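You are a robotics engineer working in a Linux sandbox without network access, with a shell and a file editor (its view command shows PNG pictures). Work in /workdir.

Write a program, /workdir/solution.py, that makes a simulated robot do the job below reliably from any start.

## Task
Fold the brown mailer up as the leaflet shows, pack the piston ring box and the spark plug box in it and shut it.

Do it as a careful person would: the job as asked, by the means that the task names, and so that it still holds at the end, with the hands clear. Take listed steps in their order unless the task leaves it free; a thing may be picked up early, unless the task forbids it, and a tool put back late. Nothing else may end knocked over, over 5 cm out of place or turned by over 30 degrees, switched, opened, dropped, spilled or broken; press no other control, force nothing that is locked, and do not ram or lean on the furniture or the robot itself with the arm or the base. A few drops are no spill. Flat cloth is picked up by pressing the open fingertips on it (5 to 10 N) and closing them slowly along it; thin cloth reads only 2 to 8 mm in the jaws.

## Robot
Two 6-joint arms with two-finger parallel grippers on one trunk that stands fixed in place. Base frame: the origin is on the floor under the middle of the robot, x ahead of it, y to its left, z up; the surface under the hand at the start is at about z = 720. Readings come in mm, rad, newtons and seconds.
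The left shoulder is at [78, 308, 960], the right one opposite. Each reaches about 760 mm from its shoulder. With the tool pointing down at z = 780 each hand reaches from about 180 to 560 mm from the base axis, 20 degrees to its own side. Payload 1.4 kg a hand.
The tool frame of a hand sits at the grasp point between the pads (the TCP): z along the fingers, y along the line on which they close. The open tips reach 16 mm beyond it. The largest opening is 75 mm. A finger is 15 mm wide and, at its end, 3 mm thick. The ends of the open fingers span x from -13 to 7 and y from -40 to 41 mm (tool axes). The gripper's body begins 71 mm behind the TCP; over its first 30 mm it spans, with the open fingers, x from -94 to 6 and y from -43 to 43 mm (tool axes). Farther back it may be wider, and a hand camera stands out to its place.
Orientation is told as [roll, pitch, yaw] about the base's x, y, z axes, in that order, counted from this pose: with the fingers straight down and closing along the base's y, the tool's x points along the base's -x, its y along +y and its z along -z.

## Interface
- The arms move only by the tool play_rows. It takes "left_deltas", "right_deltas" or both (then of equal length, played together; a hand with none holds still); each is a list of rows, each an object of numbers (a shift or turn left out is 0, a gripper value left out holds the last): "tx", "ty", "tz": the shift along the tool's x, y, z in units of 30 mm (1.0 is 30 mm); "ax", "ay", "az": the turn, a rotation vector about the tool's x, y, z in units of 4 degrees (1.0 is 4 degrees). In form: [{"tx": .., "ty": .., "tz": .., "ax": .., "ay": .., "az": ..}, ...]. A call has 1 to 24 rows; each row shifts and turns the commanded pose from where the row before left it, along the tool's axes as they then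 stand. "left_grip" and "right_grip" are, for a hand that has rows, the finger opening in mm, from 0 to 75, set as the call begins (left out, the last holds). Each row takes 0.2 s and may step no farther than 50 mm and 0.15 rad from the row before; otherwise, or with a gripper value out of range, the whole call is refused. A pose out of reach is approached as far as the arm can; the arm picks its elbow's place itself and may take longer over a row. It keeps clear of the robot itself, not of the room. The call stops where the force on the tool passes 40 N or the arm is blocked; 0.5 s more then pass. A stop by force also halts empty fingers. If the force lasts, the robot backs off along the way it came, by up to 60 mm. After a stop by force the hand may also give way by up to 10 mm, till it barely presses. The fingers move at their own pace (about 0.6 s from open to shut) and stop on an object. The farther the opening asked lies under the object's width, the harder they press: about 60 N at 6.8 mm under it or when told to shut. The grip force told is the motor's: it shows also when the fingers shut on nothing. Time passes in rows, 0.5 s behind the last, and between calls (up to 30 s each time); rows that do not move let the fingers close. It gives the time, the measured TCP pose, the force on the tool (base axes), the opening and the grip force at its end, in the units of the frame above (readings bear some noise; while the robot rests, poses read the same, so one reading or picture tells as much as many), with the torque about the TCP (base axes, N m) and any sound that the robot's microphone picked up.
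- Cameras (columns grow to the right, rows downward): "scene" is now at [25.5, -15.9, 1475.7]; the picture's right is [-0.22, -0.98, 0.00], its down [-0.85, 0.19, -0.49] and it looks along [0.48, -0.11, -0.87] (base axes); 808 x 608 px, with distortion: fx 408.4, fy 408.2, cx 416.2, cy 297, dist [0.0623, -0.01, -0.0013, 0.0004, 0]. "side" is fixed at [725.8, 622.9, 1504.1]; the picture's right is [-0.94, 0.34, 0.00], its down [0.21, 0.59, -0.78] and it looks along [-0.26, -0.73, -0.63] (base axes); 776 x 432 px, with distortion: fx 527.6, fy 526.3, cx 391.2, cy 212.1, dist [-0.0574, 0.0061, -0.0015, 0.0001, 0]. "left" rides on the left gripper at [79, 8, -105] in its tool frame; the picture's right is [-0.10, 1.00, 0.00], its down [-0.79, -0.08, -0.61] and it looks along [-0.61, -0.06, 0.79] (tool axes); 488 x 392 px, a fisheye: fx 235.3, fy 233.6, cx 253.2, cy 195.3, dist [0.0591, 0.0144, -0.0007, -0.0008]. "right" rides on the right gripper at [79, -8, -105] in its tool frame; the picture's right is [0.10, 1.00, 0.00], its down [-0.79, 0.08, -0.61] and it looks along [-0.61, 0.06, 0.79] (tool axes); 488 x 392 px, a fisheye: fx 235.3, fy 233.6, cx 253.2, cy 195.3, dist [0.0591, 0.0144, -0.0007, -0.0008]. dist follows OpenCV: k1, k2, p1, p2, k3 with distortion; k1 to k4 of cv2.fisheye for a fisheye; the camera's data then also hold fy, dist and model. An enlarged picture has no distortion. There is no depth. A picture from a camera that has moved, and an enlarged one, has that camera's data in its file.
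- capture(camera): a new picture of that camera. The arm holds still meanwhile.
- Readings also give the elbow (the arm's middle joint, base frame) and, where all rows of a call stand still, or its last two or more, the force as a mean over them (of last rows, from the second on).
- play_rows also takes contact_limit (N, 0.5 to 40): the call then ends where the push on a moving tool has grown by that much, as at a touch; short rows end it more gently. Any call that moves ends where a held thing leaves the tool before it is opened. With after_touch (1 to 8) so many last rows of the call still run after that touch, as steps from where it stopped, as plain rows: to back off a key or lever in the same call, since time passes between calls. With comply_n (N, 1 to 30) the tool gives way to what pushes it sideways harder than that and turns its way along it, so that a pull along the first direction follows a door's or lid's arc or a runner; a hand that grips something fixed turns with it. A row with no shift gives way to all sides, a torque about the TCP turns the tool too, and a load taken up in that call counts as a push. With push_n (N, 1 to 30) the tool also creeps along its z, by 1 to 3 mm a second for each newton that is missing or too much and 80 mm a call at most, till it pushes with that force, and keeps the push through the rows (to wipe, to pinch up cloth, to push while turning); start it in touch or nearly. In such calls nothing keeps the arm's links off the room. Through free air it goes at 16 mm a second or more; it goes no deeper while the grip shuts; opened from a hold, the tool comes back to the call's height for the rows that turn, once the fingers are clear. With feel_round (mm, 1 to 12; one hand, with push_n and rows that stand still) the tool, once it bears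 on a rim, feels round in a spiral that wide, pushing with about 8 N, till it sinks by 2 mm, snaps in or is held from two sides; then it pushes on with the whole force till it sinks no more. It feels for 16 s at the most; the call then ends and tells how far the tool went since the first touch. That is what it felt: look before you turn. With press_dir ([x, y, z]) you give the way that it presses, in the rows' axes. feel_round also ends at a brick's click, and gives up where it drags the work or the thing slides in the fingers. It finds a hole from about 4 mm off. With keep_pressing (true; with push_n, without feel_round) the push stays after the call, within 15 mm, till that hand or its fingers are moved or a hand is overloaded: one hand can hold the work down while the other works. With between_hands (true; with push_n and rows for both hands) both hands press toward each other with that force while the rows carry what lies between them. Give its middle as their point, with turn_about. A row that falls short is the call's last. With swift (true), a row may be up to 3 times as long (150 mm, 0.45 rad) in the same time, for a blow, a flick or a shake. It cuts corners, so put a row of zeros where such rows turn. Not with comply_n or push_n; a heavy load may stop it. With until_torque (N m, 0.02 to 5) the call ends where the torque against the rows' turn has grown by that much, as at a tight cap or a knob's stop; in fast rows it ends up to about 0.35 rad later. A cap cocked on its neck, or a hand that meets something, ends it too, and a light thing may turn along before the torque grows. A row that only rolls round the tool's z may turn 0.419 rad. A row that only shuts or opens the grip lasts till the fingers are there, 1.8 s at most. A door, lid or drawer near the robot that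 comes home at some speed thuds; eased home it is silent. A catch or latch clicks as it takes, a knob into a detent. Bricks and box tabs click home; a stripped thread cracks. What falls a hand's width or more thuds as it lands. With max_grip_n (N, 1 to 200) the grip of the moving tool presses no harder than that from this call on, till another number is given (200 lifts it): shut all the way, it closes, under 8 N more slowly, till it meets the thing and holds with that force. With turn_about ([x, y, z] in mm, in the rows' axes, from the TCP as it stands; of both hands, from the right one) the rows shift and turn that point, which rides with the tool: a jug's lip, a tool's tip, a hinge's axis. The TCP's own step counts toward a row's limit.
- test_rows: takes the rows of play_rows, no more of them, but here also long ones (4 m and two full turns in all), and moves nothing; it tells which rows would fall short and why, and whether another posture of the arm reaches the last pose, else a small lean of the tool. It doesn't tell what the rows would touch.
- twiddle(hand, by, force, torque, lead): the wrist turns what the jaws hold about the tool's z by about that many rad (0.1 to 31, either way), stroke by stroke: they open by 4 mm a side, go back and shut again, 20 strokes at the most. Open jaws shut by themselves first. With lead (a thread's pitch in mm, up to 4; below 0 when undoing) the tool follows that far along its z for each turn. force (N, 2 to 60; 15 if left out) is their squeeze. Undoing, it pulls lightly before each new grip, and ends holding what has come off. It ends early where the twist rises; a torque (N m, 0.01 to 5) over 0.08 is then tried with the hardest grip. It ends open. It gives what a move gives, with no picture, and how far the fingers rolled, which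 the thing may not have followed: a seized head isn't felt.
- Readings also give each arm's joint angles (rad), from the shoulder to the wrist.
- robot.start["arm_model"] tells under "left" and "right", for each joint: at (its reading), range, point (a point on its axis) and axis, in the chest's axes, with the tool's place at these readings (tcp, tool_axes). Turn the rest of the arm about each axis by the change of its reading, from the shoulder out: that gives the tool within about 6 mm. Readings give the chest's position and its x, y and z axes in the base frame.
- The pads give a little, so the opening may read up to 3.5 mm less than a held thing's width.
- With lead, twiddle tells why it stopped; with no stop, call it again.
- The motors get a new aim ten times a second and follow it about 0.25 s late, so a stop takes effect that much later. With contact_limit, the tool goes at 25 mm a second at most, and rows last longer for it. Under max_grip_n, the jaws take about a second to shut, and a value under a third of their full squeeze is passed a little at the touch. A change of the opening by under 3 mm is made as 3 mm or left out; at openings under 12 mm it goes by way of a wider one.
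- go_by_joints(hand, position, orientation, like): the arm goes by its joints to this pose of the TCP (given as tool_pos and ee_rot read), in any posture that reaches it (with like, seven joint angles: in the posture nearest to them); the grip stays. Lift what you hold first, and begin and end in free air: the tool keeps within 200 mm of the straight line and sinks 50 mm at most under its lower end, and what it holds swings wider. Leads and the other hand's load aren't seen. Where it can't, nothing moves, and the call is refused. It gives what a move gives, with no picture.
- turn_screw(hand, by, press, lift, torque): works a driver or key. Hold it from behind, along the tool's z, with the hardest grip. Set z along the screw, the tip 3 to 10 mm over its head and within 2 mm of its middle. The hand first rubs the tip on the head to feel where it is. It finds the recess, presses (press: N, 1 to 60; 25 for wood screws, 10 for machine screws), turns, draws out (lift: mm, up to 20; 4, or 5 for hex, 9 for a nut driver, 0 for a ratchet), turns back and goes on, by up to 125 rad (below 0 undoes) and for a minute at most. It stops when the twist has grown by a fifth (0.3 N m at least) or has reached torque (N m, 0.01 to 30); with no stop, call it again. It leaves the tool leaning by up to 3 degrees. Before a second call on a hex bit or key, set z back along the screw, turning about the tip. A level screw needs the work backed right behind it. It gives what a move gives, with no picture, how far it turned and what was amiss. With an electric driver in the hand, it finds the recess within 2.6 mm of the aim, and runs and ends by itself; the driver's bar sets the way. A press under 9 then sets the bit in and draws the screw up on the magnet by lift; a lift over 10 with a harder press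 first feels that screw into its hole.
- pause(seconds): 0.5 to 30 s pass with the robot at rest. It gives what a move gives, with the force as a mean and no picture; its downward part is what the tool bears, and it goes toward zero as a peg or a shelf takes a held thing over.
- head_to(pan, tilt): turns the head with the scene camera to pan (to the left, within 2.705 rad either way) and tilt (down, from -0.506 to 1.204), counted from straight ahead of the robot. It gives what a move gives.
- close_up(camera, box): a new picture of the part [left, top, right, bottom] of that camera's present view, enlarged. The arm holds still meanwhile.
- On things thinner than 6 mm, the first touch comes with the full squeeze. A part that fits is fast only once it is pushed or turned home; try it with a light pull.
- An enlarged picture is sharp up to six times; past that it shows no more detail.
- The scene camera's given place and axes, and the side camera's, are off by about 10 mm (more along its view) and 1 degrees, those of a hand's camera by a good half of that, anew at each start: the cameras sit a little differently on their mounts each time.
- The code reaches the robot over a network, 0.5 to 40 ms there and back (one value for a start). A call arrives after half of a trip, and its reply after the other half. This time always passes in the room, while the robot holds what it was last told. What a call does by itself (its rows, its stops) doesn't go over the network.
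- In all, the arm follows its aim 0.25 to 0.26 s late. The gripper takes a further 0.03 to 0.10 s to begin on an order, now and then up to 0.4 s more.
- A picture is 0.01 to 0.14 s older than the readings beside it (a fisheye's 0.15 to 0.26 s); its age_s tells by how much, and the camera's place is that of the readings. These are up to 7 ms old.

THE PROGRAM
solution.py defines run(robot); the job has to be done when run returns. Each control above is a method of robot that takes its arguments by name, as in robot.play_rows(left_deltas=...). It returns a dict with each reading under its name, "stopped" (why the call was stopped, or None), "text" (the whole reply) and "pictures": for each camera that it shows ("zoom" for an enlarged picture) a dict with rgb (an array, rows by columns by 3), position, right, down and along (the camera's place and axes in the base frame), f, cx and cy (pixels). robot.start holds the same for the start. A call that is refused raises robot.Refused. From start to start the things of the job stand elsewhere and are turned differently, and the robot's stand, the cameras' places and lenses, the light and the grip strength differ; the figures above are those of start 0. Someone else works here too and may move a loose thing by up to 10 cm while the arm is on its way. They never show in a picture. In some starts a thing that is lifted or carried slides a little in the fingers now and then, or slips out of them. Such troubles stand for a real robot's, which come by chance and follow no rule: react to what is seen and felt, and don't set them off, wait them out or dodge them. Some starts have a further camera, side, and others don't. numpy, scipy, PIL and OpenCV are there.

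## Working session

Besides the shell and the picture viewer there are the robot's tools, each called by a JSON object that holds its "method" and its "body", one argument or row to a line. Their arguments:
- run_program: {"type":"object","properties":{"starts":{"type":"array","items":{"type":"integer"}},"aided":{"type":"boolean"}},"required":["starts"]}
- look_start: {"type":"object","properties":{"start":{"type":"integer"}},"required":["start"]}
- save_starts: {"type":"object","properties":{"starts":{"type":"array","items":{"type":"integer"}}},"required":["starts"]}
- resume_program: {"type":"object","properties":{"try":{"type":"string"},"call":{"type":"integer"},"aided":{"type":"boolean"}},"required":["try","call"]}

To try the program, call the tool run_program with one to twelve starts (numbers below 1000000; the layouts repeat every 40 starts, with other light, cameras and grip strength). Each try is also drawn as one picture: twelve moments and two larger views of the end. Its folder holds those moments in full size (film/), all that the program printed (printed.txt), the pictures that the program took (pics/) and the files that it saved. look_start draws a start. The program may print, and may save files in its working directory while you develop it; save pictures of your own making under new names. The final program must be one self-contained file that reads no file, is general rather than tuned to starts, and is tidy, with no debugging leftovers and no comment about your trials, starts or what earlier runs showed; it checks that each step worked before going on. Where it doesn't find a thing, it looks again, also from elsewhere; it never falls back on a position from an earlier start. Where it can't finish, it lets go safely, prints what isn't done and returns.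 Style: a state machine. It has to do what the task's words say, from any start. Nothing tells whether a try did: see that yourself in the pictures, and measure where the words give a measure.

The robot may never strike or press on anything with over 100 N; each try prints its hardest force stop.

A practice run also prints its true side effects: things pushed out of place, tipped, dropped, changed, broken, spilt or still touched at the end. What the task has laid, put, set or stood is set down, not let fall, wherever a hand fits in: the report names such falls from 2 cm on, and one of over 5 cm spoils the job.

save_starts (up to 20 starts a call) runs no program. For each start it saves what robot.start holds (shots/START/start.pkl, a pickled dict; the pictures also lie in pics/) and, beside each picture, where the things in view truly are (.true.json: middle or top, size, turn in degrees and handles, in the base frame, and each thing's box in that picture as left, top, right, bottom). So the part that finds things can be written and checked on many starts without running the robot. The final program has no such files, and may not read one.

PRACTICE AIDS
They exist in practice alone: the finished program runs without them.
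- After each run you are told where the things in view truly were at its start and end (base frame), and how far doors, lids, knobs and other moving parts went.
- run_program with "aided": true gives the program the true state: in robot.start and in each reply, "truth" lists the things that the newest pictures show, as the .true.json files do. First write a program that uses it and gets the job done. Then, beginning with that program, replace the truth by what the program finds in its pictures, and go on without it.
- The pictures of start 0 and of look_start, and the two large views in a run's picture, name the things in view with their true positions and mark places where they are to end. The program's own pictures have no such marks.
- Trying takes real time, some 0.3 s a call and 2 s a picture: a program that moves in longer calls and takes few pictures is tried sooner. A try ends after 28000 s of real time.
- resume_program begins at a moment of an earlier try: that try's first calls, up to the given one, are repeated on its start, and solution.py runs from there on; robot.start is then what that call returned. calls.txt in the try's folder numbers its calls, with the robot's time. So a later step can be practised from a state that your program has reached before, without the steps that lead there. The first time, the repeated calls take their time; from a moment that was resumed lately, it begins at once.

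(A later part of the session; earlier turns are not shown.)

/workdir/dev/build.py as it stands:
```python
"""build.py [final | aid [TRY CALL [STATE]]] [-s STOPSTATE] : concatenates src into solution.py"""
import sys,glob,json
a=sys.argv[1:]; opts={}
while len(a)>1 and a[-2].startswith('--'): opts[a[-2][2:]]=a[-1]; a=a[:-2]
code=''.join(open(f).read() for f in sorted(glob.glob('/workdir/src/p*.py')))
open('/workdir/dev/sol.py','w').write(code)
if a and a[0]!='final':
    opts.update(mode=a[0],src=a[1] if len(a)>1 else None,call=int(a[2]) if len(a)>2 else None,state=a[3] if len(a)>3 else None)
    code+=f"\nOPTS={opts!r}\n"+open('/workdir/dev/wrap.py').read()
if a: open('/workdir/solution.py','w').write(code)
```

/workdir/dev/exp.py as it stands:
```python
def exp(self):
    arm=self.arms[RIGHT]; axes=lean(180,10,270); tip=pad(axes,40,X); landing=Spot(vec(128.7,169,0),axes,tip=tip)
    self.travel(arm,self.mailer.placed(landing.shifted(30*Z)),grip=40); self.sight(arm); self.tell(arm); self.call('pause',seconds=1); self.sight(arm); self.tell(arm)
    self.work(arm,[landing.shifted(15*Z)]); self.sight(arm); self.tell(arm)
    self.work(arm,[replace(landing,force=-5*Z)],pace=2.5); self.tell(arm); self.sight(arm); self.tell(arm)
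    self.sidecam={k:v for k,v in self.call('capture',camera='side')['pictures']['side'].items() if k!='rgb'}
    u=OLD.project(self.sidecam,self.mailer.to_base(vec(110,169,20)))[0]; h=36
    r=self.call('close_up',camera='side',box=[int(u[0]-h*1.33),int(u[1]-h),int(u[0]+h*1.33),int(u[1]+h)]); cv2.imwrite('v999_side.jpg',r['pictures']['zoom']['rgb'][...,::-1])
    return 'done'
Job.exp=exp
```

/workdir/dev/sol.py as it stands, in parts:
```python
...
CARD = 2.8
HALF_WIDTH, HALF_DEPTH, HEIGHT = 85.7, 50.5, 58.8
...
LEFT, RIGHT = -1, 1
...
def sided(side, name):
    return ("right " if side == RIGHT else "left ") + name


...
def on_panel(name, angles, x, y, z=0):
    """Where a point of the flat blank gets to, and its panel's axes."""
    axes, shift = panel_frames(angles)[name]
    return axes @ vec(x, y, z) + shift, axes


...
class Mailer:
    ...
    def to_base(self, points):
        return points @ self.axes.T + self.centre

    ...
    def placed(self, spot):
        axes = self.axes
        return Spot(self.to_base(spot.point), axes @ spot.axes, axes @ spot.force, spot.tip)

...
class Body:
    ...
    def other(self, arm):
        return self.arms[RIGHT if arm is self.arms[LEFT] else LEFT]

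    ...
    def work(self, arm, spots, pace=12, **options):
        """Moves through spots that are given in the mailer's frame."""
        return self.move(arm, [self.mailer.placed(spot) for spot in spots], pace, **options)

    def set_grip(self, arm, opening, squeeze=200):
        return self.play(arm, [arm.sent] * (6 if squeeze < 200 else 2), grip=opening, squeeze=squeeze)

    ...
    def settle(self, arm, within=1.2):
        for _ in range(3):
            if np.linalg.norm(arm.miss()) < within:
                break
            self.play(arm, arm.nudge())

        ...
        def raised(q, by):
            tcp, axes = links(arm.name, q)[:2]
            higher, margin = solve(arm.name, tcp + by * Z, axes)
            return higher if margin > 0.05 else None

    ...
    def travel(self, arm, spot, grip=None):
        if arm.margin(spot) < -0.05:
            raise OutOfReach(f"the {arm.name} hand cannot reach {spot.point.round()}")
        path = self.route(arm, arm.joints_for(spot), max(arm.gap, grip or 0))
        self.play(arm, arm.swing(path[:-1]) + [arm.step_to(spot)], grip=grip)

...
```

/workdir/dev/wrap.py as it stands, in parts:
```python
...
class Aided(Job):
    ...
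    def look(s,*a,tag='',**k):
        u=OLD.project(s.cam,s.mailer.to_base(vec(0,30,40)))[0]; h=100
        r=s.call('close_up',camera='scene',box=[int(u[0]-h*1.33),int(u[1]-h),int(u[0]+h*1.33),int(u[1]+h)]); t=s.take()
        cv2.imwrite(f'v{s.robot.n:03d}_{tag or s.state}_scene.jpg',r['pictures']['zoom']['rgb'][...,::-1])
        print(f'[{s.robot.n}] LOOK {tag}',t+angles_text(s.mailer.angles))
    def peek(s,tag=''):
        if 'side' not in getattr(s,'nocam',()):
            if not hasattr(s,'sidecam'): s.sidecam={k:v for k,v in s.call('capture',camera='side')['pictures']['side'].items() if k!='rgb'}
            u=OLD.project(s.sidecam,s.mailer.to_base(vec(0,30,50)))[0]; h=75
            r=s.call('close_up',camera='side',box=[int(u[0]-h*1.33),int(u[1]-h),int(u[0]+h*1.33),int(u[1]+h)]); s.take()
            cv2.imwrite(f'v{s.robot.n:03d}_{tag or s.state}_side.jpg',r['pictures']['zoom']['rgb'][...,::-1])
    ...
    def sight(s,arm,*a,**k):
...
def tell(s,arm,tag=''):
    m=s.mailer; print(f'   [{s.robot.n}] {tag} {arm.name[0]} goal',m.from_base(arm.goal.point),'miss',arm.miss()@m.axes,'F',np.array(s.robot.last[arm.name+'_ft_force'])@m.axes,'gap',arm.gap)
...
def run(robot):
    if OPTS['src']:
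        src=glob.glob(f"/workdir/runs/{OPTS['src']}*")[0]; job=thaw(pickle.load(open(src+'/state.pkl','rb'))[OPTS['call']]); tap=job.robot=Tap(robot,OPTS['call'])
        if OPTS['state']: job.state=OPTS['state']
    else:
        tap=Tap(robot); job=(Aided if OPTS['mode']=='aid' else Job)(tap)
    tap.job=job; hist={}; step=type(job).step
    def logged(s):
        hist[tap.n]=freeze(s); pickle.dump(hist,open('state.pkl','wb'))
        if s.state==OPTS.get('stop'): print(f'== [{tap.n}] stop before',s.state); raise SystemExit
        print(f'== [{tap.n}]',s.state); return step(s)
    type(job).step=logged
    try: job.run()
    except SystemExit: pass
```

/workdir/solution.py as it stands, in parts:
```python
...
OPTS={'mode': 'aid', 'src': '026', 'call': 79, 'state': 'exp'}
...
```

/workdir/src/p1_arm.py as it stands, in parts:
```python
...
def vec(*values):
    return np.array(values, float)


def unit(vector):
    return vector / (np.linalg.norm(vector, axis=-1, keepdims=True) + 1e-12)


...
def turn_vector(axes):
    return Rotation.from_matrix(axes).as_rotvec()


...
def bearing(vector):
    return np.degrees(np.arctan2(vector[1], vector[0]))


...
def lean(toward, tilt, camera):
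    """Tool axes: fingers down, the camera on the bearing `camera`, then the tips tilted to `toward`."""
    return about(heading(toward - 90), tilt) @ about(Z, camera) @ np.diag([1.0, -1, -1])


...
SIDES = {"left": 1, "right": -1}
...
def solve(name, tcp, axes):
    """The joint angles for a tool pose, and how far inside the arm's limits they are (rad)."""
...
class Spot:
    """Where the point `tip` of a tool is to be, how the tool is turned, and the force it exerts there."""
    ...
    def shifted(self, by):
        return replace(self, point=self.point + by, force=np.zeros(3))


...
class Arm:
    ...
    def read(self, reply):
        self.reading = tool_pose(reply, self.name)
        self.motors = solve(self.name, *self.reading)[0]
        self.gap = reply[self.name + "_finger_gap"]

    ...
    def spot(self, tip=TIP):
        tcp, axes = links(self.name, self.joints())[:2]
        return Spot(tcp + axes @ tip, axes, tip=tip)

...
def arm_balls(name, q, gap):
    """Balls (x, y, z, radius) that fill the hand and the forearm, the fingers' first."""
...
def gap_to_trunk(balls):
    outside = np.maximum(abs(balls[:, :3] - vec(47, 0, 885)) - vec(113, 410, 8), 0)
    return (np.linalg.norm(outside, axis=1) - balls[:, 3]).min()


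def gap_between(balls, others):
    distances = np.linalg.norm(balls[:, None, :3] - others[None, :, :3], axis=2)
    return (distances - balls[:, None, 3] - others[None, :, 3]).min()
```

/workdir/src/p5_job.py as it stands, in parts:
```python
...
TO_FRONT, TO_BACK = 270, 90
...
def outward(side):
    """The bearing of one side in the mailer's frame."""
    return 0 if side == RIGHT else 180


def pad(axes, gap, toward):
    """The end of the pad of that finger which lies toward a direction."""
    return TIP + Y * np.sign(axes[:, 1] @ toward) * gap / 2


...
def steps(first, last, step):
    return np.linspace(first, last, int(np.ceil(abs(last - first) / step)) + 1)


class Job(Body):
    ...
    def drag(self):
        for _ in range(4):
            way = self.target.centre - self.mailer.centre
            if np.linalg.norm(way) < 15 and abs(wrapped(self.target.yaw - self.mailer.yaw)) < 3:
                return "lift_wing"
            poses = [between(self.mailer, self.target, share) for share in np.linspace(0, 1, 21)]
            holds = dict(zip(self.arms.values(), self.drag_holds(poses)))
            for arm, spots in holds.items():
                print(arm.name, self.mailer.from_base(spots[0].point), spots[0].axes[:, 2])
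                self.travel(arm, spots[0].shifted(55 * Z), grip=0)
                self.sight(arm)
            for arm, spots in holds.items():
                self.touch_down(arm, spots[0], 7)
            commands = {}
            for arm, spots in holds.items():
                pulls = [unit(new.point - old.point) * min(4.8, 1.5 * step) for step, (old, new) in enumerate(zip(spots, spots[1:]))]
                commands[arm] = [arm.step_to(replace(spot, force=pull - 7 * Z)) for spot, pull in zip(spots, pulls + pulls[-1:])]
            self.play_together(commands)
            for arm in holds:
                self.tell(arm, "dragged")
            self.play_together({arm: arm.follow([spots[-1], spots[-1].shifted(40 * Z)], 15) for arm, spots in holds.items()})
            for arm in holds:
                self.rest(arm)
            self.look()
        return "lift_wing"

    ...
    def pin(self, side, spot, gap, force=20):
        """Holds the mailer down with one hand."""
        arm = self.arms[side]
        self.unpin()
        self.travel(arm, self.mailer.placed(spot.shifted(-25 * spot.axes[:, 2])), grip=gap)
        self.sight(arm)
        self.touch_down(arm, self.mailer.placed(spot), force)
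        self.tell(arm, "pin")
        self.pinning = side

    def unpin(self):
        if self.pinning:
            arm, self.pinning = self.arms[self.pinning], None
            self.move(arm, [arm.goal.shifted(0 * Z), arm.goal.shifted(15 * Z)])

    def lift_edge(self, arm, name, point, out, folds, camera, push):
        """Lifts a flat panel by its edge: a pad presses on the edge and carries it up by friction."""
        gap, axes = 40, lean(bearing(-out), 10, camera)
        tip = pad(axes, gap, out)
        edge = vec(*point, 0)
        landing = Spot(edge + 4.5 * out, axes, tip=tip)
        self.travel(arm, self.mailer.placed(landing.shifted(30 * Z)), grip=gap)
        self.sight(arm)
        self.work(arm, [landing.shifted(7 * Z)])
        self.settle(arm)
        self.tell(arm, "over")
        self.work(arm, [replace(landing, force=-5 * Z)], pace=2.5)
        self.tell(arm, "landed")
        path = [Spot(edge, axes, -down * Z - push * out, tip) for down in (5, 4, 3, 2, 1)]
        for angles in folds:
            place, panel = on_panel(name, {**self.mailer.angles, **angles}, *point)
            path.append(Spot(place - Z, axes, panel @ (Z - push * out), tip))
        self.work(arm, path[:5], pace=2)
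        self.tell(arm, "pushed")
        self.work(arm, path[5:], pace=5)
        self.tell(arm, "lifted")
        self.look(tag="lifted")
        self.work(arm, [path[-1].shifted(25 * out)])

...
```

View /workdir/view/a.png

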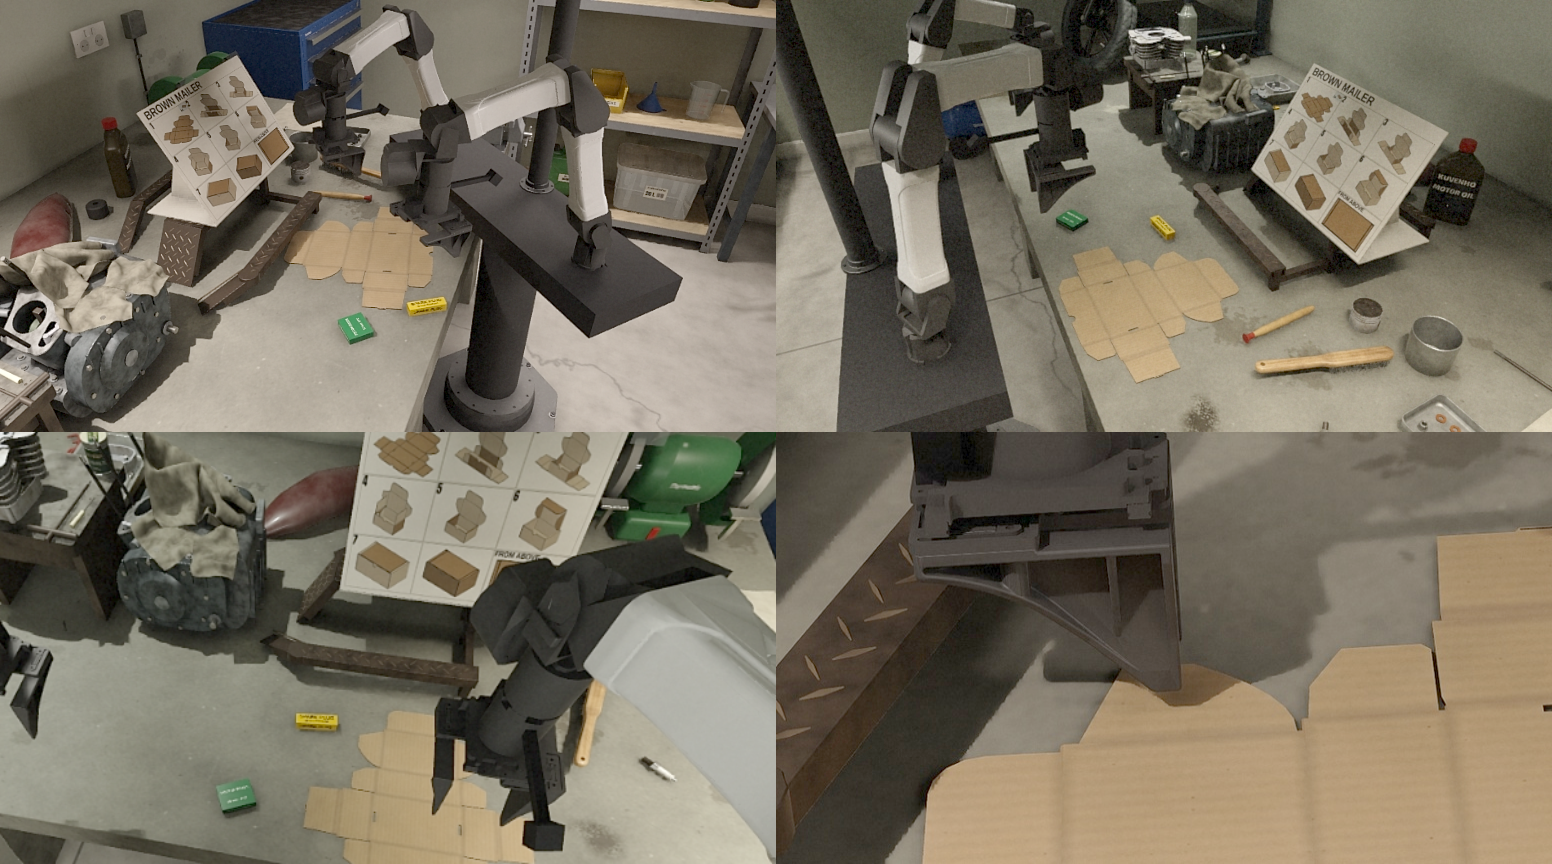

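```bash
cd /workdir; python3 - <<'EOF'
s=open('src/p5_job.py').read()
i=s.index('    def lift_edge(')
s=s[:i]+'''    def lift_edge(self, arm, name, point, out, camera, push, lift):
        """Lifts a flat panel by its edge: a pad presses on the edge and carries it up by friction."""
        gap, axes = 36, lean(bearing(-out), 10, camera)
        tip = pad(axes, gap, out)
        edge = vec(*point, 0)
        landing = Spot(edge + 4.5 * out, axes, tip=tip)
        self.travel(arm, self.mailer.placed(landing.shifted(30 * Z)), grip=gap)
        self.sight(arm)
        self.work(arm, [landing.shifted(7 * Z)])
        self.settle(arm)
        self.tell(arm, "over")
        self.work(arm, [replace(landing, force=-5 * Z)], pace=2.5)
        self.tell(arm, "landed")
        path = [Spot(edge, axes, -down * Z - push * out, tip) for down in (5, 4, 3, 2, 1)]
        for angle in steps(0, 42, 7):
            place, panel = on_panel(name, {**self.mailer.angles, name: angle}, *point)
            path.append(Spot(place - Z, axes, panel @ (lift * min(1, 0.4 + angle / 25) * Z - push * out), tip))
        self.work(arm, path[:5], pace=2)
        self.tell(arm, "pushed")
        self.work(arm, path[5:], pace=5)
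        self.tell(arm, "lifted")
        self.look(tag="lifted")
        self.work(arm, [path[-1].shifted(20 * out)])
        self.look()

    def push_spot(self, name, point, out, angle, axes, force):
        """Where shut fingers carry a panel by its edge or, once it is steep, by its face."""
        edge, panel = on_panel(name, {**self.mailer.angles, name: angle}, *point)
        normal = panel[:, 2]
        along = axes[:, 2] if axes[:, 2] @ normal < 0 else -panel @ out
        thickness = CARD / 2 + abs(axes[:, 1] @ normal) * 3 + abs(axes[:, 0] @ normal) * 6
        place = edge + 13 * along - thickness * normal
        place[2] = max(place[2], 3)
        return Spot(place, axes, force * normal)

    def push_up(self, arm, name, point, out, goal, axes, force):
        """Bends one hinge beyond `goal` so that it springs back to it."""
        aim = goal + 15
        for _ in range(4):
            now = self.mailer.angles[name]
            if now > goal - 3:
                return
            path = [self.push_spot(name, point, out, angle, axes, force) for angle in steps(now, aim, 8)]
            first = path[0].shifted(on_panel(name, self.mailer.angles, *point)[1] @ (8 * out - 12 * Z))
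            first.point[2] = max(first.point[2], 4)
            if np.linalg.norm(self.mailer.to_base(first.point) - arm.goal.point) > 25 or arm.gap > 5:
                self.travel(arm, self.mailer.placed(first.shifted(-22 * axes[:, 2])), grip=0)
                self.sight(arm)
            self.work(arm, [first])
            self.settle(arm, 2.5)
            self.work(arm, path, pace=7)
            self.settle(arm)
            self.tell(arm, "pushed")
            self.look(tag="pushed")
            self.work(arm, [self.push_spot(name, point, out, aim - back, axes, 0) for back in (15, 30)])
            self.look()
            aim += np.clip(goal - self.mailer.angles[name], 0, 10)

    # -------------------------------------------------------------- folding

    def lift_front_wall(self):
        self.pin(RIGHT, Spot(vec(-18, 35, CARD), lean(180, 35, 0)), 30)
        self.lift_edge(self.arms[LEFT], "front wall", (-32, -109.4), -Y, 180, 7, 2.3)
        return "front_wall"

    def front_wall(self):
        self.push_up(self.arms[LEFT], "front wall", (-32, -109.4), -Y, 90, lean(TO_BACK, 25, 180), 2.8)
        return "lift_handle"

    def lift_handle(self):
        self.pin(LEFT, Spot(vec(-20, 55, CARD), lean(0, 30, 180)), 40)
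        self.lift_edge(self.arms[RIGHT], "right back ear", (128.4, 74), X, TO_FRONT, 4.5, 1)
        self.push_up(self.arms[RIGHT], "right back ear", (128.4, 74), X, 88, lean(180, 28, TO_FRONT), 1.3)
        return "back_wall"

    def back_wall(self):
        """The ear that stands up is the handle by which the back wall is raised."""
        self.pin(LEFT, Spot(vec(-38, -5, CARD), lean(20, 30, 200)), 8)
        arm, path = self.arms[RIGHT], []
        for angle in steps(self.mailer.angles["back wall"], 98, 7):
            place, _ = on_panel("right back ear", {**self.mailer.angles, "back wall": angle}, 106, 82)
            force = 4.5 * unit(np.cross(X, place - HALF_DEPTH * Y)) * bool(path)
            path.append(Spot(place, lean(TO_BACK, 10 + 0.43 * angle, TO_FRONT), force))
        self.travel(arm, self.mailer.placed(path[0].shifted(-38 * path[0].axes[:, 2])), grip=30)
        self.sight(arm)
        self.work(arm, path[:1])
        self.settle(arm, 2)
        self.set_grip(arm, 0, squeeze=10)
        self.tell(arm, "pinched")
        self.work(arm, path[1:], pace=6)
        self.tell(arm, "steered")
        self.settle(arm, 3)
        self.tell(arm, "steered")
        self.look(tag="steered")
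        self.peek()
        self.work(arm, [path[-3].shifted(0 * Z)])
        self.set_grip(arm, 25)
        self.work(arm, [path[-3].shifted(-45 * path[-3].axes[:, 2])])
        self.look()
        return "right_ears"

    def ears(self, side):
        for name, y in (("front ear", -78), ("back ear", 78)):
            self.push_up(self.arms[side], sided(side, name), (side * 128.4, y), side * X, 90,
                         lean(outward(-side), 50, TO_FRONT), 1.3)

    def pin_inside(self, side):
        self.pin(side, Spot(vec(side * 32, 0, CARD), lean(outward(-side), 25, outward(side))), 8)

    def right_ears(self):
        self.ears(RIGHT)
        return "left_ears"

    def left_ears(self):
        self.pin_inside(RIGHT)
        self.ears(LEFT)
        return "done"


def run(robot):
    Job(robot).run()
'''
s=s.replace('"lift_wing"','"lift_front_wall"')
s=s.replace('''        arm = self.arms[side]
        self.unpin()
        self.travel(arm, self.mailer.placed(spot.shifted(-25 * spot.axes[:, 2])), grip=gap)
''','''        arm = self.arms[side]
        self.unpin()
        self.make_way(self.other(arm))
        self.travel(arm, self.mailer.placed(spot.shifted(-25 * spot.axes[:, 2])), grip=gap)
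''').replace('''    def unpin(self):''','''    def make_way(self, arm):
        side = SIDES[arm.name]
        self.travel(arm, self.mailer.placed(Spot(vec(-side * 215, -20, 150), lean(0, 0, 270 - side * 20))))

    def unpin(self):''')
open('src/p5_job.py','w').write(s)
w=open('dev/wrap.py').read()
w=w.replace("        if OPTS['state']: job.state=OPTS['state']\n","        if OPTS['state']: job.state=OPTS['state']\n        if 'target' in OPTS: x,y,a=eval(OPTS['target']); job.target=Mailer(vec(x,y,720),a)\n")
open('dev/wrap.py','w').write(w)
EOF
python3 dev/build.py aid 026_start5 79 drag --target 400,20,-95 --stop lift_handle
```

```text
(no output)
```

{"method": "resume_program", "body": {
  "try": "026_start5",
  "call": 79,
  "aided": true
}}

```text
start 5: the program ran to its end; ended at 260 s after 106 calls; force stops 0; side effects: spares mailer is still touched; spares mailer back is still touched; picture: runs/029_start5/film.png
truly, at the start (base frame, mm): brown mailer middle [341.0, -71.0, 721.0], turned -121.0 degrees; piston ring box middle [530.0, 145.0, 728.0], turned -90.0 degrees; brown mailer inside top [344.0, -73.0, 723.0], turned -121.0 degrees; spark plug box middle [362.0, 154.0, 730.0], turned 167.0 degrees; brown mailer right back ear middle [353.0, -201.0, 721.0], turned to 0.0 degrees (shut 90.0, open 0.0); brown mailer right lid wing middle [426.0, -236.0, 721.0], turned to 0.0 degrees (shut 90.0, open 0.0); brown mailer back wall middle [409.0, -113.0, 721.0], turned to -0.0 degrees (shut 90.0, open 0.0); brown mailer lid middle [476.0, -154.0, 721.0], turned to -0.0 degrees (shut 90.0, open 0.0); brown mailer right outer wall middle [280.0, -170.0, 721.0], turned to -0.0 degrees (shut 90.0, open 0.0); brown mailer right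 wall top middle [263.0, -198.0, 721.0], turned to -0.0 degrees (shut 90.0, open 0.0); brown mailer right inner wall middle [247.0, -225.0, 721.0], turned to -0.0 degrees (shut 90.0, open 0.0); brown mailer tuck flap middle [540.0, -193.0, 721.0], turned to -0.0 degrees (shut 90.0, open 0.0); lapping stick middle [350.0, -370.0, 729.0], turned -127.0 degrees; brown mailer left inner wall middle [435.0, 83.0, 721.0], turned to -0.0 degrees (shut 90.0, open 0.0); brown mailer left lid wing middle [526.0, -72.0, 721.0], turned to 0.0 degrees (shut 90.0, open 0.0); brown mailer left back ear middle [462.0, -23.0, 721.0], turned to 0.0 degrees (shut 90.0, open 0.0)
truly, at the end (base frame, mm): brown mailer middle [398.0, 22.0, 721.0], turned -97.0 degrees; piston ring box middle [600.0, 366.0, 728.0], turned 7.0 degrees; brown mailer inside top [402.0, 21.0, 723.0], turned -97.0 degrees; spark plug box middle [595.0, 208.0, 730.0], turned 167.0 degrees; brown mailer back wall middle [478.0, 12.0, 721.0], turned to -0.0 degrees (shut 90.0, open 0.0); brown mailer left back ear middle [489.0, 116.0, 722.0], turned to 0.0 degrees (shut 90.0, open 0.0); brown mailer left outer wall middle [412.0, 136.0, 722.0], turned to 0.0 degrees (shut 90.0, open 0.0); brown mailer front wall middle [319.0, 31.0, 722.0], turned to 0.0 degrees (shut 90.0, open 0.0); brown mailer right back ear middle [464.0, -91.0, 722.0], turned to 0.1 degrees (shut 90.0, open 0.0); brown mailer lid middle [556.0, 3.0, 721.0], turned to 0.0 degrees (shut 90.0, open 0.0); brown mailer right outer wall middle [385.0, -93.0, 722.0], turned to 0.0 degrees (shut 90.0, open 0.0); brown mailer left wall top middle [416.0, 169.0, 722.0], turned to -0.1 degrees (shut 90.0, open 0.0); brown mailer left front ear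 middle [333.0, 135.0, 722.0], turned to 0.0 degrees (shut 90.0, open 0.0); brown mailer left lid wing middle [567.0, 98.0, 722.0], turned to 0.0 degrees (shut 90.0, open 0.0); brown mailer right wall top middle [381.0, -126.0, 722.0], turned to -0.0 degrees (shut 90.0, open 0.0); brown mailer right lid wing middle [544.0, -92.0, 722.0], turned to 0.0 degrees (shut 90.0, open 0.0)
truly, parts that move: brown mailer right back ear turns from 90 (shut) to 0 (open) degrees: 0 at the start, 0 to 0.1 on the way, 0.1 at the end; brown mailer right lid wing turns from 90 (shut) to 0 (open) degrees: 0 at the start, 0 to 0 on the way, 0 at the end; brown mailer back wall turns from 90 (shut) to 0 (open) degrees: -0 at the start, -0 to -0 on the way, -0 at the end; brown mailer lid turns from 90 (shut) to 0 (open) degrees: -0 at the start, -0 to -0 on the way, 0 at the end; brown mailer right outer wall turns from 90 (shut) to 0 (open) degrees: -0 at the start, -0 to -0 on the way, 0 at the end; brown mailer right wall top turns from 90 (shut) to 0 (open) degrees: -0 at the start, -0 to -0 on the way, -0 at the end; brown mailer right inner wall turns from 90 (shut) to 0 (open) degrees: -0 at the start, -0 to -0 on the way, 0 at the end; brown mailer tuck flap turns from 90 (shut) to 0 (open) degrees: -0 at the start, -0 to -0 on the way, 0 at the end
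miss [-1.4 57.3 14.9] F [-1.1 -1.9  0. ] gap 0.0
[142] LOOK pushed box 398,22,0 -97 t0 | 
[144] LOOK  box 398,22,0 -97 t0 | 
   [145] TEXT left hand out of reach, approached as far as the arm can: row 3 (row 3: the arm would meet the robot's body; short by 13.0 mm and 0.0 rad)
[146] SIGHT l corr [1.1 0.8 1. ] inl 190 / 265
   [148] TEXT left hand out of reach, approached as far as the arm can: row 1 (row 1: the arm would meet the robot's body; short by 34.0 mm and 0.087 rad)
   [151] TEXT left hand out of reach, approached as far as the arm can: row 15 (row 15: the arm would meet the other arm; short by 4.0 mm and 0.0 rad)
   [154] pushed l goal [-32.  -34.1  44.4] miss [-24.1  70.5  -3.5] F [ 0.4  1.4 -0.2] gap 0.0
[155] LOOK pushed box 398,22,0 -97 t0 | 
[157] LOOK  box 398,22,0 -97 t0 | 
[159] SIGHT l corr [2.2 0.8 0. ] inl 178 / 256
   [160] TEXT left hand out of reach, approached as far as the arm can: row 1 (row 1: the arm would meet the robot's body; short by 17.0 mm and 0.035 rad)
   [161] TEXT left hand out of reach, approached as far as the arm can: row 1 (row 1: the arm would meet the robot's body; short by 45.0 mm and 0.122 rad)
   [164] TEXT left hand out of reach, approached as far as the arm can: row 6 (row 6: the arm would meet the other arm; short by 11.0 mm and 0.017 rad)
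   [168] pushed l goal [-32.  -26.5  40.7] miss [-72.4 116.  -48.3] F [-1.1 -0.8  1. ] gap 0.0
[169] LOOK pushed box 398,22,0 -97 t0 | 
[171] LOOK  box 398,22,0 -97 t0 | 
   [172] TEXT left hand out of reach, approached as far as the arm can: row 2 (row 2: the arm would meet the robot's body; short by 6.0 mm and 0.0 rad)
[173] SIGHT l corr [1.  1.5 0.6] inl 180 / 251
   [174] TEXT left hand out of reach, approached as far as the arm can: row 1 (row 1: the arm would meet the robot's body; short by 19.0 mm and 0.035 rad)
   [175] TEXT left hand out of reach, approached as far as the arm can: row 1 (row 1: the arm would meet the robot's body; short by 44.0 mm and 0.122 rad)
   [178] TEXT left hand out of reach, approached as far as the arm can: row 12 (row 12: the arm would meet the other arm; short by 5.0 mm and 0.0 rad)
   [179] TEXT left hand out of reach, approached as far as the arm can: row 1 (row 1: the arm would meet the other arm; short by 7.0 mm and 0.017 rad)
   [182] pushed l goal [-32.  -19.8  35.6] miss [ -88.9  157.2 -114.2] F [-0.6  0.1  1.3] gap 0.0
[183] LOOK pushed box 398,22,0 -97 t0 | 
[185] LOOK  box 398,22,0 -97 t0 | 
== [185] stop before lift_handle
```

```bash
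cd /workdir; sed -n 14,45p runs/029*/printed.txt | cut -c1-210; grep -E '^\[(12[0-9]|13[0-9]|14[01])\]' runs/029*/log.txt | cut -c1-150
```

```text
   [109] dragged r goal [181.9  15.8   3.8] miss [ -1.7 -16.3   2.5] F [ 0.3 -3.5  4.6] gap 0.0
[113] LOOK  box 398,22,1 -97 t0 | 
== [113] lift_front_wall
[116] SIGHT r corr [-2.7  5.4  5.9] inl 209 / 241
   [118] pin r goal [-18.   35.    2.8] miss [-0.4 -4.6 -5.5] F [ 0.8 -1.4 24.8] gap 30.0
   [120] TEXT left hand out of reach, approached as far as the arm can: row 7 (row 7: the arm would meet the other arm; short by 6.0 mm and 0.0 rad)
[121] SIGHT l corr [ 4.2 -4.8 -5.4] inl 177 / 195
   [122] TEXT left hand out of reach, approached as far as the arm can: row 2 (row 2: the arm would meet the other arm; short by 6.0 mm and 0.0 rad)
   [123] TEXT left hand out of reach, approached as far as the arm can: row 1 (row 1: the arm would meet the other arm; short by 18.0 mm and 0.052 rad)
   [125] over l goal [ -32.  -113.9    7. ] miss [  5.9   4.7 -20.2] F [-0.7 -1.   0.9] gap 36.0
   [126] landed l goal [ -32.  -113.9    0. ] miss [  0.7   1.  -31.6] F [-0.6 -0.6  0.7] gap 36.0
   [127] TEXT left hand out of reach, approached as far as the arm can: row 1 (row 1: the arm would meet the other arm; short by 19.0 mm and 0.052 rad)
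   [127] pushed l goal [ -32.  -109.4    0. ] miss [  1.8  12.2 -28. ] F [-0.4 -0.5  0.5] gap 36.0
   [128] TEXT left hand out of reach, approached as far as the arm can: row 1 (row 1: the arm would meet the other arm; short by 9.0 mm and 0.017 rad)
   [128] lifted l goal [-32.  -94.3  39.8] miss [ 2.8 27.7 13.7] F [-0.5  0.5  0.8] gap 36.0
[129] LOOK lifted box 398,22,0 -97 t0 | 
[131] LOOK  box 398,22,0 -97 t0 | 
== [131] front_wall
   [132] TEXT left hand out of reach, approached as far as the arm can: row 2 (row 2: the arm would meet the robot's body; short by 4.0 mm and 0.035 rad)
[133] SIGHT l corr [ 2.9 -1.8 -0.8] inl 192 / 248
   [135] TEXT left hand out of reach, approached as far as the arm can: row 1 (row 1: the arm would meet the robot's body; short by 14.0 mm and 0.035 rad)
   [136] TEXT left hand out of reach, approached as far as the arm can: row 1 (row 1: the arm would meet the robot's body; short by 12.0 mm and 0.035 rad)
   [137] TEXT left hand out of reach, approached as far as the arm can: row 1 (row 1: the arm would meet the robot's body; short by 4.0 mm and 0.017 rad)
   [138] TEXT left hand out of reach, approached as far as the arm can: row 15 (row 15: the arm would meet the other arm; short by 4.0 mm and 0.0 rad)
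   [141] TEXT left hand out of reach, approached as far as the arm can: row 1 (row 1: the arm would meet the other arm; short by 8.0 mm and 0.017 rad)
   [141] pushed l goal [-32.  -42.2  46.7] miss [-1.4 57.3 14.9] F [-1.1 -1.9  0. ] gap 0.0
[142] LOOK pushed box 398,22,0 -97 t0 | 
[144] LOOK  box 398,22,0 -97 t0 | 
   [145] TEXT left hand out of reach, approached as far as the arm can: row 3 (row 3: the arm would meet the robot's body; short by 13.0 mm and 0.0 rad)
[146] SIGHT l corr [1.1 0.8 1. ] inl 190 / 265
   [148] TEXT left hand out of reach, approached as far as the arm can: row 1 (row 1: the arm would meet the robot's body; short by 34.0 mm and 0.087 rad)
   [151] TEXT left hand out of reach, approached as far as the arm can: row 15 (row 15: the arm would meet the other arm; short by 4.0 mm and 0.0 rad)
[120] l n9 goal [ -32.  -113.9   30. ] ff [0. 0. 0.] miss [  0.4  -0.2 -18.2] rot [-0.1 -0.   0.1] F [ 0.  -0.2  0.4] g 36.0 | lead [ 0.4  1.   0.8 -0
[122] l n2 goal [ -32.  -113.9    7. ] ff [0. 0. 0.] miss [  0.6   1.1 -24.6] rot [-0.2 -0.6  0.9] F [-0.1 -0.1  1. ] g 36.0 | lead [ 0.4  1.   0.8 -0
[123] l n1 goal [ -32.  -113.9    7. ] ff [0. 0. 0.] miss [ -0.4   1.1 -23.2] rot [-0.4 -1.   2.3] F [ 0.1 -1.5  1.2] g 36.0 | lead [-0.4  3.9  1.4 -2
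[124] l n1 goal [ -32.  -113.9    7. ] ff [0. 0. 0.] miss [  4.5   2.8 -20.8] rot [ 0.3 -0.7  0.2] F [0.1 0.2 0. ] g 36.0 | lead [-1.2  3.9  1.9 -2.7 
[125] l n1 goal [ -32.  -113.9    7. ] ff [0. 0. 0.] miss [  5.9   4.7 -20.2] rot [ 1.  -0.7 -0.2] F [-0.7 -1.   0.9] g 36.0 | lead [-1.2  3.9  1.9 -2
[126] l n4 goal [ -32.  -113.9    0. ] ff [ 0.  0. -5.] miss [  0.7   1.  -31.6] rot [ 0.3 -0.1  1.5] F [-0.6 -0.6  0.7] g 36.0 | lead [-0.4  1.   0.8
[127] l n9 goal [ -32.  -109.4    0. ] ff [-0.  7. -1.] miss [  1.8  12.2 -28. ] rot [ 1.1 -0.   0.5] F [-0.4 -0.5  0.5] g 36.0 | lead [-0.4  1.  -0.8
[128] l n13 goal [-32.  -94.3  39.8] ff [-0.   6.7 -3. ] miss [ 2.8 27.7 13.7] rot [ 1.4 -0.4  0.5] F [-0.5  0.5  0.8] g 36.0 | lead [-0.4 -1.  -0.8  
[130] l n3 goal [ -32.  -114.3   39.8] ff [0. 0. 0.] miss [18.9 75.9 15.3] rot [10.2 -3.7  0.7] F [ 1.1  1.4 -0.6] g 36.0 | lead [ 0.4 -1.   0.8 -0.7 
[132] l n6 goal [ -32.  -121.2   23.9] ff [0. 0. 0.] miss [17.3 61.6  6.5] rot [21.2 -4.   0.9] F [ 2.2  1.4 -1.1] g 0.0 | lead [ 0.4 -1.   0.8 -0.7  
[134] l n2 goal [ -32.  -111.9    4. ] ff [0. 0. 0.] miss [14.8 68.9  3.4] rot [21.2 -3.8  0.9] F [ 0.  -2.6 11. ] g 0.0 | lead [-0.4  1.  -0.8 -0.7 -
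[135] l n1 goal [ -32.  -111.9    4. ] ff [0. 0. 0.] miss [12.  67.   2.5] rot [20.4 -3.3  1.6] F [ 2.7 -0.9 11.5] g 0.0 | lead [-0.8  1.9  2.9 -2.7  
[136] l n1 goal [ -32.  -111.9    4. ] ff [0. 0. 0.] miss [12.  67.   2.5] rot [20.4 -3.3  1.6] F [ 3.6  0.3 11.5] g 0.0 | lead [-1.4  3.2  3.3 -2.7  
[137] l n1 goal [ -32.  -111.9    4. ] ff [0. 0. 0.] miss [12.  67.   2.5] rot [20.4 -3.3  1.6] F [ 3.2 -1.  11.2] g 0.0 | lead [-1.6  3.9  3.3 -2.7  
[138] l n23 goal [-32.  -42.2  46.7] ff [-0.   2.7 -0.7] miss [-13.6  66.6  15.4] rot [15.8  1.6 -1.6] F [ 0.1  0.  -0.6] g 0.0 | lead [-0.4  1.  -0.8
[139] l n1 goal [-32.  -42.2  46.7] ff [-0.   2.7 -0.7] miss [-3.1 54.5  9.6] rot [13.   0.2 -0.6] F [ 1.5 -0.1 -0.2] g 0.0 | lead [-1.6 -1.   2.  -2.
[140] l n1 goal [-32.  -42.2  46.7] ff [-0.   2.7 -0.7] miss [ 3.5 63.  12.8] rot [13.7 -0.5 -0.2] F [0.2 0.5 1.4] g 0.0 | lead [-1.6  1.   3.3 -2.7  
[141] l n1 goal [-32.  -42.2  46.7] ff [-0.   2.7 -0.7] miss [-1.4 57.3 14.9] rot [13.4 -0.1 -0.5] F [-1.1 -1.9  0. ] g 0.0 | lead [-1.6  1.9 -0.8 -2.
```

```bash
cd /workdir; cat > dev/exp.py <<'EOF'
def long_rows(start,poses):
    rows=[]
    for p,R in poses:
        v=[*(start[1].T@(p-start[0])/30),*np.degrees(turn_vector(start[1].T@R))/4]; rows.append(dict(zip(("tx","ty","tz","ax","ay","az"),map(float,v)))); start=p,R
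    return rows
def exp(self):
    L,R=self.arms[LEFT],self.arms[RIGHT]; m=Mailer(vec(400,20,720),-95)
    pin=m.placed(Spot(vec(-18,35,3),lean(180,35,0))); P=(pin.tcp,pin.axes)
    ax=m.axes@lean(90,10,180); far=(m.to_base(vec(-200,-100,100)),ax)
    Ls=[far,far,(m.to_base(vec(-32,-80,60)),ax),far,(m.to_base(vec(-32,-60,60)),ax),(m.to_base(vec(-32,-50,60)),ax),far,(m.to_base(vec(-32,-260,60)),ax),far]
    t=time.time(); r=self.robot.test_rows(left_deltas=long_rows(L.sent,Ls),right_deltas=long_rows(R.sent,[R.sent]+[P]*(len(Ls)-1))); print(time.time()-t,r.keys(),r['text'])
    Ls=[far,far]+[(m.to_base(vec(-32,y,60)),ax) for y in range(-140,-50,10)]
    t=time.time(); r=self.robot.test_rows(left_deltas=long_rows(L.sent,Ls),right_deltas=long_rows(R.sent,[R.sent]+[P]*(len(Ls)-1))); print(time.time()-t,r.keys(),r['text'])
    for p in Ls: print(round(gap_between(arm_balls('left',solve('left',*p)[0],L.gap),arm_balls('right',solve('right',*P)[0],R.gap))),end=' ')
    return 'done'
Job.exp=exp
EOF
python3 dev/build.py aid 029_start5 113 exp
```

```text
(no output)
```

{"method": "resume_program", "body": {
  "try": "029_start5",
  "call": 113
}}

```text
start 5: the program ran to its end; ended at 191 s after 2 calls; force stops 0; side effects: none; picture: runs/030_start5/film.png
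truly, at the start (base frame, mm): brown mailer middle [341.0, -71.0, 721.0], turned -121.0 degrees; piston ring box middle [530.0, 145.0, 728.0], turned -90.0 degrees; brown mailer inside top [344.0, -73.0, 723.0], turned -121.0 degrees; spark plug box middle [362.0, 154.0, 730.0], turned 167.0 degrees; brown mailer right back ear middle [353.0, -201.0, 721.0], turned to 0.0 degrees (shut 90.0, open 0.0); brown mailer right lid wing middle [426.0, -236.0, 721.0], turned to 0.0 degrees (shut 90.0, open 0.0); brown mailer back wall middle [409.0, -113.0, 721.0], turned to -0.0 degrees (shut 90.0, open 0.0); brown mailer lid middle [476.0, -154.0, 721.0], turned to -0.0 degrees (shut 90.0, open 0.0); brown mailer right outer wall middle [280.0, -170.0, 721.0], turned to -0.0 degrees (shut 90.0, open 0.0); brown mailer right wall top middle [263.0, -198.0, 721.0], turned to -0.0 degrees (shut 90.0, open 0.0); brown mailer right inner wall middle [247.0, -225.0, 721.0], turned to -0.0 degrees (shut 90.0, open 0.0); brown mailer tuck flap middle [540.0, -193.0, 721.0], turned to -0.0 degrees (shut 90.0, open 0.0); lapping stick middle [350.0, -370.0, 729.0], turned -127.0 degrees; brown mailer left inner wall middle [435.0, 83.0, 721.0], turned to -0.0 degrees (shut 90.0, open 0.0); brown mailer left lid wing middle [526.0, -72.0, 721.0], turned to 0.0 degrees (shut 90.0, open 0.0); brown mailer left back ear middle [462.0, -23.0, 721.0], turned to 0.0 degrees (shut 90.0, open 0.0)
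truly, at the end (base frame, mm): brown mailer middle [398.0, 22.0, 722.0], turned -97.0 degrees; piston ring box middle [600.0, 366.0, 728.0], turned 7.0 degrees; brown mailer inside top [402.0, 21.0, 723.0], turned -97.0 degrees; spark plug box middle [595.0, 208.0, 730.0], turned 167.0 degrees; wire brush middle [262.0, -474.0, 740.0], turned -60.0 degrees; lapping stick middle [350.0, -370.0, 729.0], turned -127.0 degrees; piston middle [417.0, -530.0, 743.0], turned -105.0 degrees; spark plug middle [107.0, -498.0, 728.0], turned -85.0 degrees; steel rinsing cup middle [361.0, -658.0, 758.0], turned -135.0 degrees; head nut middle [193.0, -653.0, 729.0], turned -135.0 degrees; brown mailer left inner wall middle [419.0, 201.0, 722.0], turned to 0.1 degrees (shut 90.0, open 0.0); copper washer middle [223.0, -682.0, 725.0], turned -135.0 degrees; head nut middle [175.0, -676.0, 729.0], turned -118.0 degrees; brown mailer right inner wall middle [377.0, -157.0, 722.0], turned to 0.0 degrees (shut 90.0, open 0.0); brown mailer left wall top middle [415.0, 169.0, 722.0], turned to -0.1 degrees (shut 90.0, open 0.0); copper washer middle [206.0, -706.0, 725.0], turned -135.0 degrees
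truly, parts that move: brown mailer right back ear turns from 90 (shut) to 0 (open) degrees: 0 at the start, 0 to 0.1 on the way, 0.1 at the end; brown mailer right lid wing turns from 90 (shut) to 0 (open) degrees: 0 at the start, 0 to 0 on the way, 0 at the end; brown mailer back wall turns from 90 (shut) to 0 (open) degrees: -0 at the start, -0 to -0 on the way, -0 at the end; brown mailer lid turns from 90 (shut) to 0 (open) degrees: -0 at the start, -0 to -0 on the way, 0 at the end; brown mailer right outer wall turns from 90 (shut) to 0 (open) degrees: -0 at the start, -0 to -0 on the way, -0 at the end; brown mailer right wall top turns from 90 (shut) to 0 (open) degrees: -0 at the start, -0 to -0 on the way, -0 at the end; brown mailer right inner wall turns from 90 (shut) to 0 (open) degrees: -0 at the start, -0 to -0 on the way, 0 at the end; brown mailer tuck flap turns from 90 (shut) to 0 (open) degrees: -0 at the start, -0 to -0 on the way, 0 at the end
== [113] exp
0.24796676635742188 dict_keys(['stopped', 'text', 'left hand would fall short', 'pictures']) left hand would fall short: row 3, 5, 6, 8, 9 (row 3: the arm would meet the other arm; short by 20.0 mm and 0.0 rad; another posture of the arm reaches the last pose)
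0.11449480056762695 dict_keys(['stopped', 'text', 'left hand would fall short', 'pictures']) left hand would fall short: row 9, 10, 11 (row 9: the arm would meet the other arm; short by 11.0 mm and 0.0 rad; another posture of the arm reaches the last pose)
108 108 69 61 52 43 34 23 13 4 -6
```

```bash
cd /workdir; cat > dev/exp.py <<'EOF'
import re
def long_rows(start,poses):
    rows=[]
    for p,R in poses:
        v=[*(start[1].T@(p-start[0])/30),*np.degrees(turn_vector(start[1].T@R))/4]; rows.append(dict(zip(("tx","ty","tz","ax","ay","az"),map(float,v)))); start=p,R
    return rows
def exp(self):
    rng=np.random.default_rng(0); A=self.arms; out=[]
    def rnd(side):
        while True:
            cam=180+side*-50+rng.uniform(-100,100); ax=lean(cam+180+rng.choice([0,0,90,-90,rng.uniform(-180,180)]),rng.uniform(0,55),cam)
            p=vec(rng.uniform(330,470),rng.uniform(-60,60)-side*rng.uniform(0,60),rng.uniform(740,900))
            if solve(A[side].name,p,ax)[1]>0.2: return p,ax
    def balls(side,p): return arm_balls(A[side].name,solve(A[side].name,*p)[0],A[side].gap)
    for gaps in ((0,0),(75,75),(0,40)):
        for a,g in zip(A.values(),gaps): self.set_grip(a,g)
        n=0
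        while n<330:
            side=int(rng.choice([-1,1])); trunk=n%3==2; p=rnd(side); o=rnd(-side); ob=balls(-side,o)
            d=unit(vec(-1,rng.normal()*.3,rng.normal()*.4)) if trunk else unit(vec(rng.normal()*.7,side,rng.normal()*.5))
            if trunk: o=A[-side].sent; p=(p[0]+vec(0,-side*rng.uniform(-50,100),-20),p[1])
            elif gap_to_trunk(ob)<70: continue
            f=(lambda b:gap_to_trunk(b)) if trunk else (lambda b:gap_between(b,ob))
            t=-260
            for _ in range(12):
                g=f(balls(side,(p[0]+d*t,p[1]))); t+=(g-62)*0.9
            if abs(g-62)>2: continue
            P=[(p[0]+d*(t+3.5*k),p[1]) for k in range(22)]; far=(P[0][0]-d*60,p[1])
            if min(solve(A[side].name,*x)[1] for x in (far,P[0],P[-1]))<0.15 or (not trunk and min(gap_to_trunk(balls(side,x)) for x in (far,P[0],P[-1]))<60): continue
            try: r=self.robot.r.test_rows(**{A[side].name+'_deltas':long_rows(A[side].sent,[A[side].sent,far]+P),A[-side].name+'_deltas':long_rows(A[-side].sent,[o]*24)})
            except self.robot.r.Refused as e: continue
            n+=1; out.append(dict(side=side,trunk=trunk,P=P,o=o,gaps={s:a.gap for s,a in A.items()},text=r['text']))
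    pickle.dump(out,open('/workdir/dev/selfcol.pkl','wb')); print(len(out))
    return 'done'
Job.exp=exp
EOF
python3 dev/build.py aid 029_start5 113 exp
```

```text
(no output)
```

{"method": "resume_program", "body": {
  "try": "029_start5",
  "call": 113
}}

```text
start 5: the program ran to its end; ended at 216 s after 996 calls; force stops 0; side effects: none; picture: runs/031_start5/film.png
truly, at the start (base frame, mm): brown mailer middle [341.0, -71.0, 721.0], turned -121.0 degrees; piston ring box middle [530.0, 145.0, 728.0], turned -90.0 degrees; brown mailer inside top [344.0, -73.0, 723.0], turned -121.0 degrees; spark plug box middle [362.0, 154.0, 730.0], turned 167.0 degrees; brown mailer right back ear middle [353.0, -201.0, 721.0], turned to 0.0 degrees (shut 90.0, open 0.0); brown mailer right lid wing middle [426.0, -236.0, 721.0], turned to 0.0 degrees (shut 90.0, open 0.0); brown mailer back wall middle [409.0, -113.0, 721.0], turned to -0.0 degrees (shut 90.0, open 0.0); brown mailer lid middle [476.0, -154.0, 721.0], turned to -0.0 degrees (shut 90.0, open 0.0); brown mailer right outer wall middle [280.0, -170.0, 721.0], turned to -0.0 degrees (shut 90.0, open 0.0); brown mailer right wall top middle [263.0, -198.0, 721.0], turned to -0.0 degrees (shut 90.0, open 0.0); brown mailer right inner wall middle [247.0, -225.0, 721.0], turned to -0.0 degrees (shut 90.0, open 0.0); brown mailer tuck flap middle [540.0, -193.0, 721.0], turned to -0.0 degrees (shut 90.0, open 0.0); lapping stick middle [350.0, -370.0, 729.0], turned -127.0 degrees; brown mailer left inner wall middle [435.0, 83.0, 721.0], turned to -0.0 degrees (shut 90.0, open 0.0); brown mailer left lid wing middle [526.0, -72.0, 721.0], turned to 0.0 degrees (shut 90.0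, open 0.0); brown mailer left back ear middle [462.0, -23.0, 721.0], turned to 0.0 degrees (shut 90.0, open 0.0)
truly, at the end (base frame, mm): brown mailer middle [398.0, 22.0, 722.0], turned -97.0 degrees; piston ring box middle [600.0, 366.0, 728.0], turned 7.0 degrees; brown mailer inside top [402.0, 21.0, 723.0], turned -97.0 degrees; spark plug box middle [595.0, 208.0, 730.0], turned 167.0 degrees; wire brush middle [262.0, -474.0, 740.0], turned -60.0 degrees; lapping stick middle [350.0, -370.0, 729.0], turned -127.0 degrees; piston middle [417.0, -530.0, 743.0], turned -105.0 degrees; spark plug middle [107.0, -498.0, 728.0], turned -85.0 degrees; steel rinsing cup middle [361.0, -658.0, 758.0], turned -135.0 degrees; head nut middle [193.0, -653.0, 729.0], turned -135.0 degrees; copper washer middle [223.0, -682.0, 725.0], turned -135.0 degrees; brown mailer left inner wall middle [419.0, 201.0, 722.0], turned to 0.1 degrees (shut 90.0, open 0.0); head nut middle [175.0, -676.0, 729.0], turned -118.0 degrees; brown mailer right inner wall middle [377.0, -157.0, 722.0], turned to 0.0 degrees (shut 90.0, open 0.0); brown mailer left wall top middle [415.0, 169.0, 722.0], turned to -0.1 degrees (shut 90.0, open 0.0); copper washer middle [206.0, -706.0, 725.0], turned -135.0 degrees
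truly, parts that move: brown mailer right back ear turns from 90 (shut) to 0 (open) degrees: 0 at the start, 0 to 0 on the way, 0 at the end; brown mailer right lid wing turns from 90 (shut) to 0 (open) degrees: 0 at the start, 0 to 0 on the way, 0 at the end; brown mailer back wall turns from 90 (shut) to 0 (open) degrees: -0 at the start, -0 to -0 on the way, -0 at the end; brown mailer lid turns from 90 (shut) to 0 (open) degrees: -0 at the start, -0 to -0 on the way, -0 at the end; brown mailer right outer wall turns from 90 (shut) to 0 (open) degrees: -0 at the start, -0 to -0 on the way, -0 at the end; brown mailer right wall top turns from 90 (shut) to 0 (open) degrees: -0 at the start, -0 to -0 on the way, -0 at the end; brown mailer right inner wall turns from 90 (shut) to 0 (open) degrees: -0 at the start, -0 to -0 on the way, 0 at the end; brown mailer tuck flap turns from 90 (shut) to 0 (open) degrees: -0 at the start, -0 to -0 on the way, -0 at the end
== [113] exp
990
```

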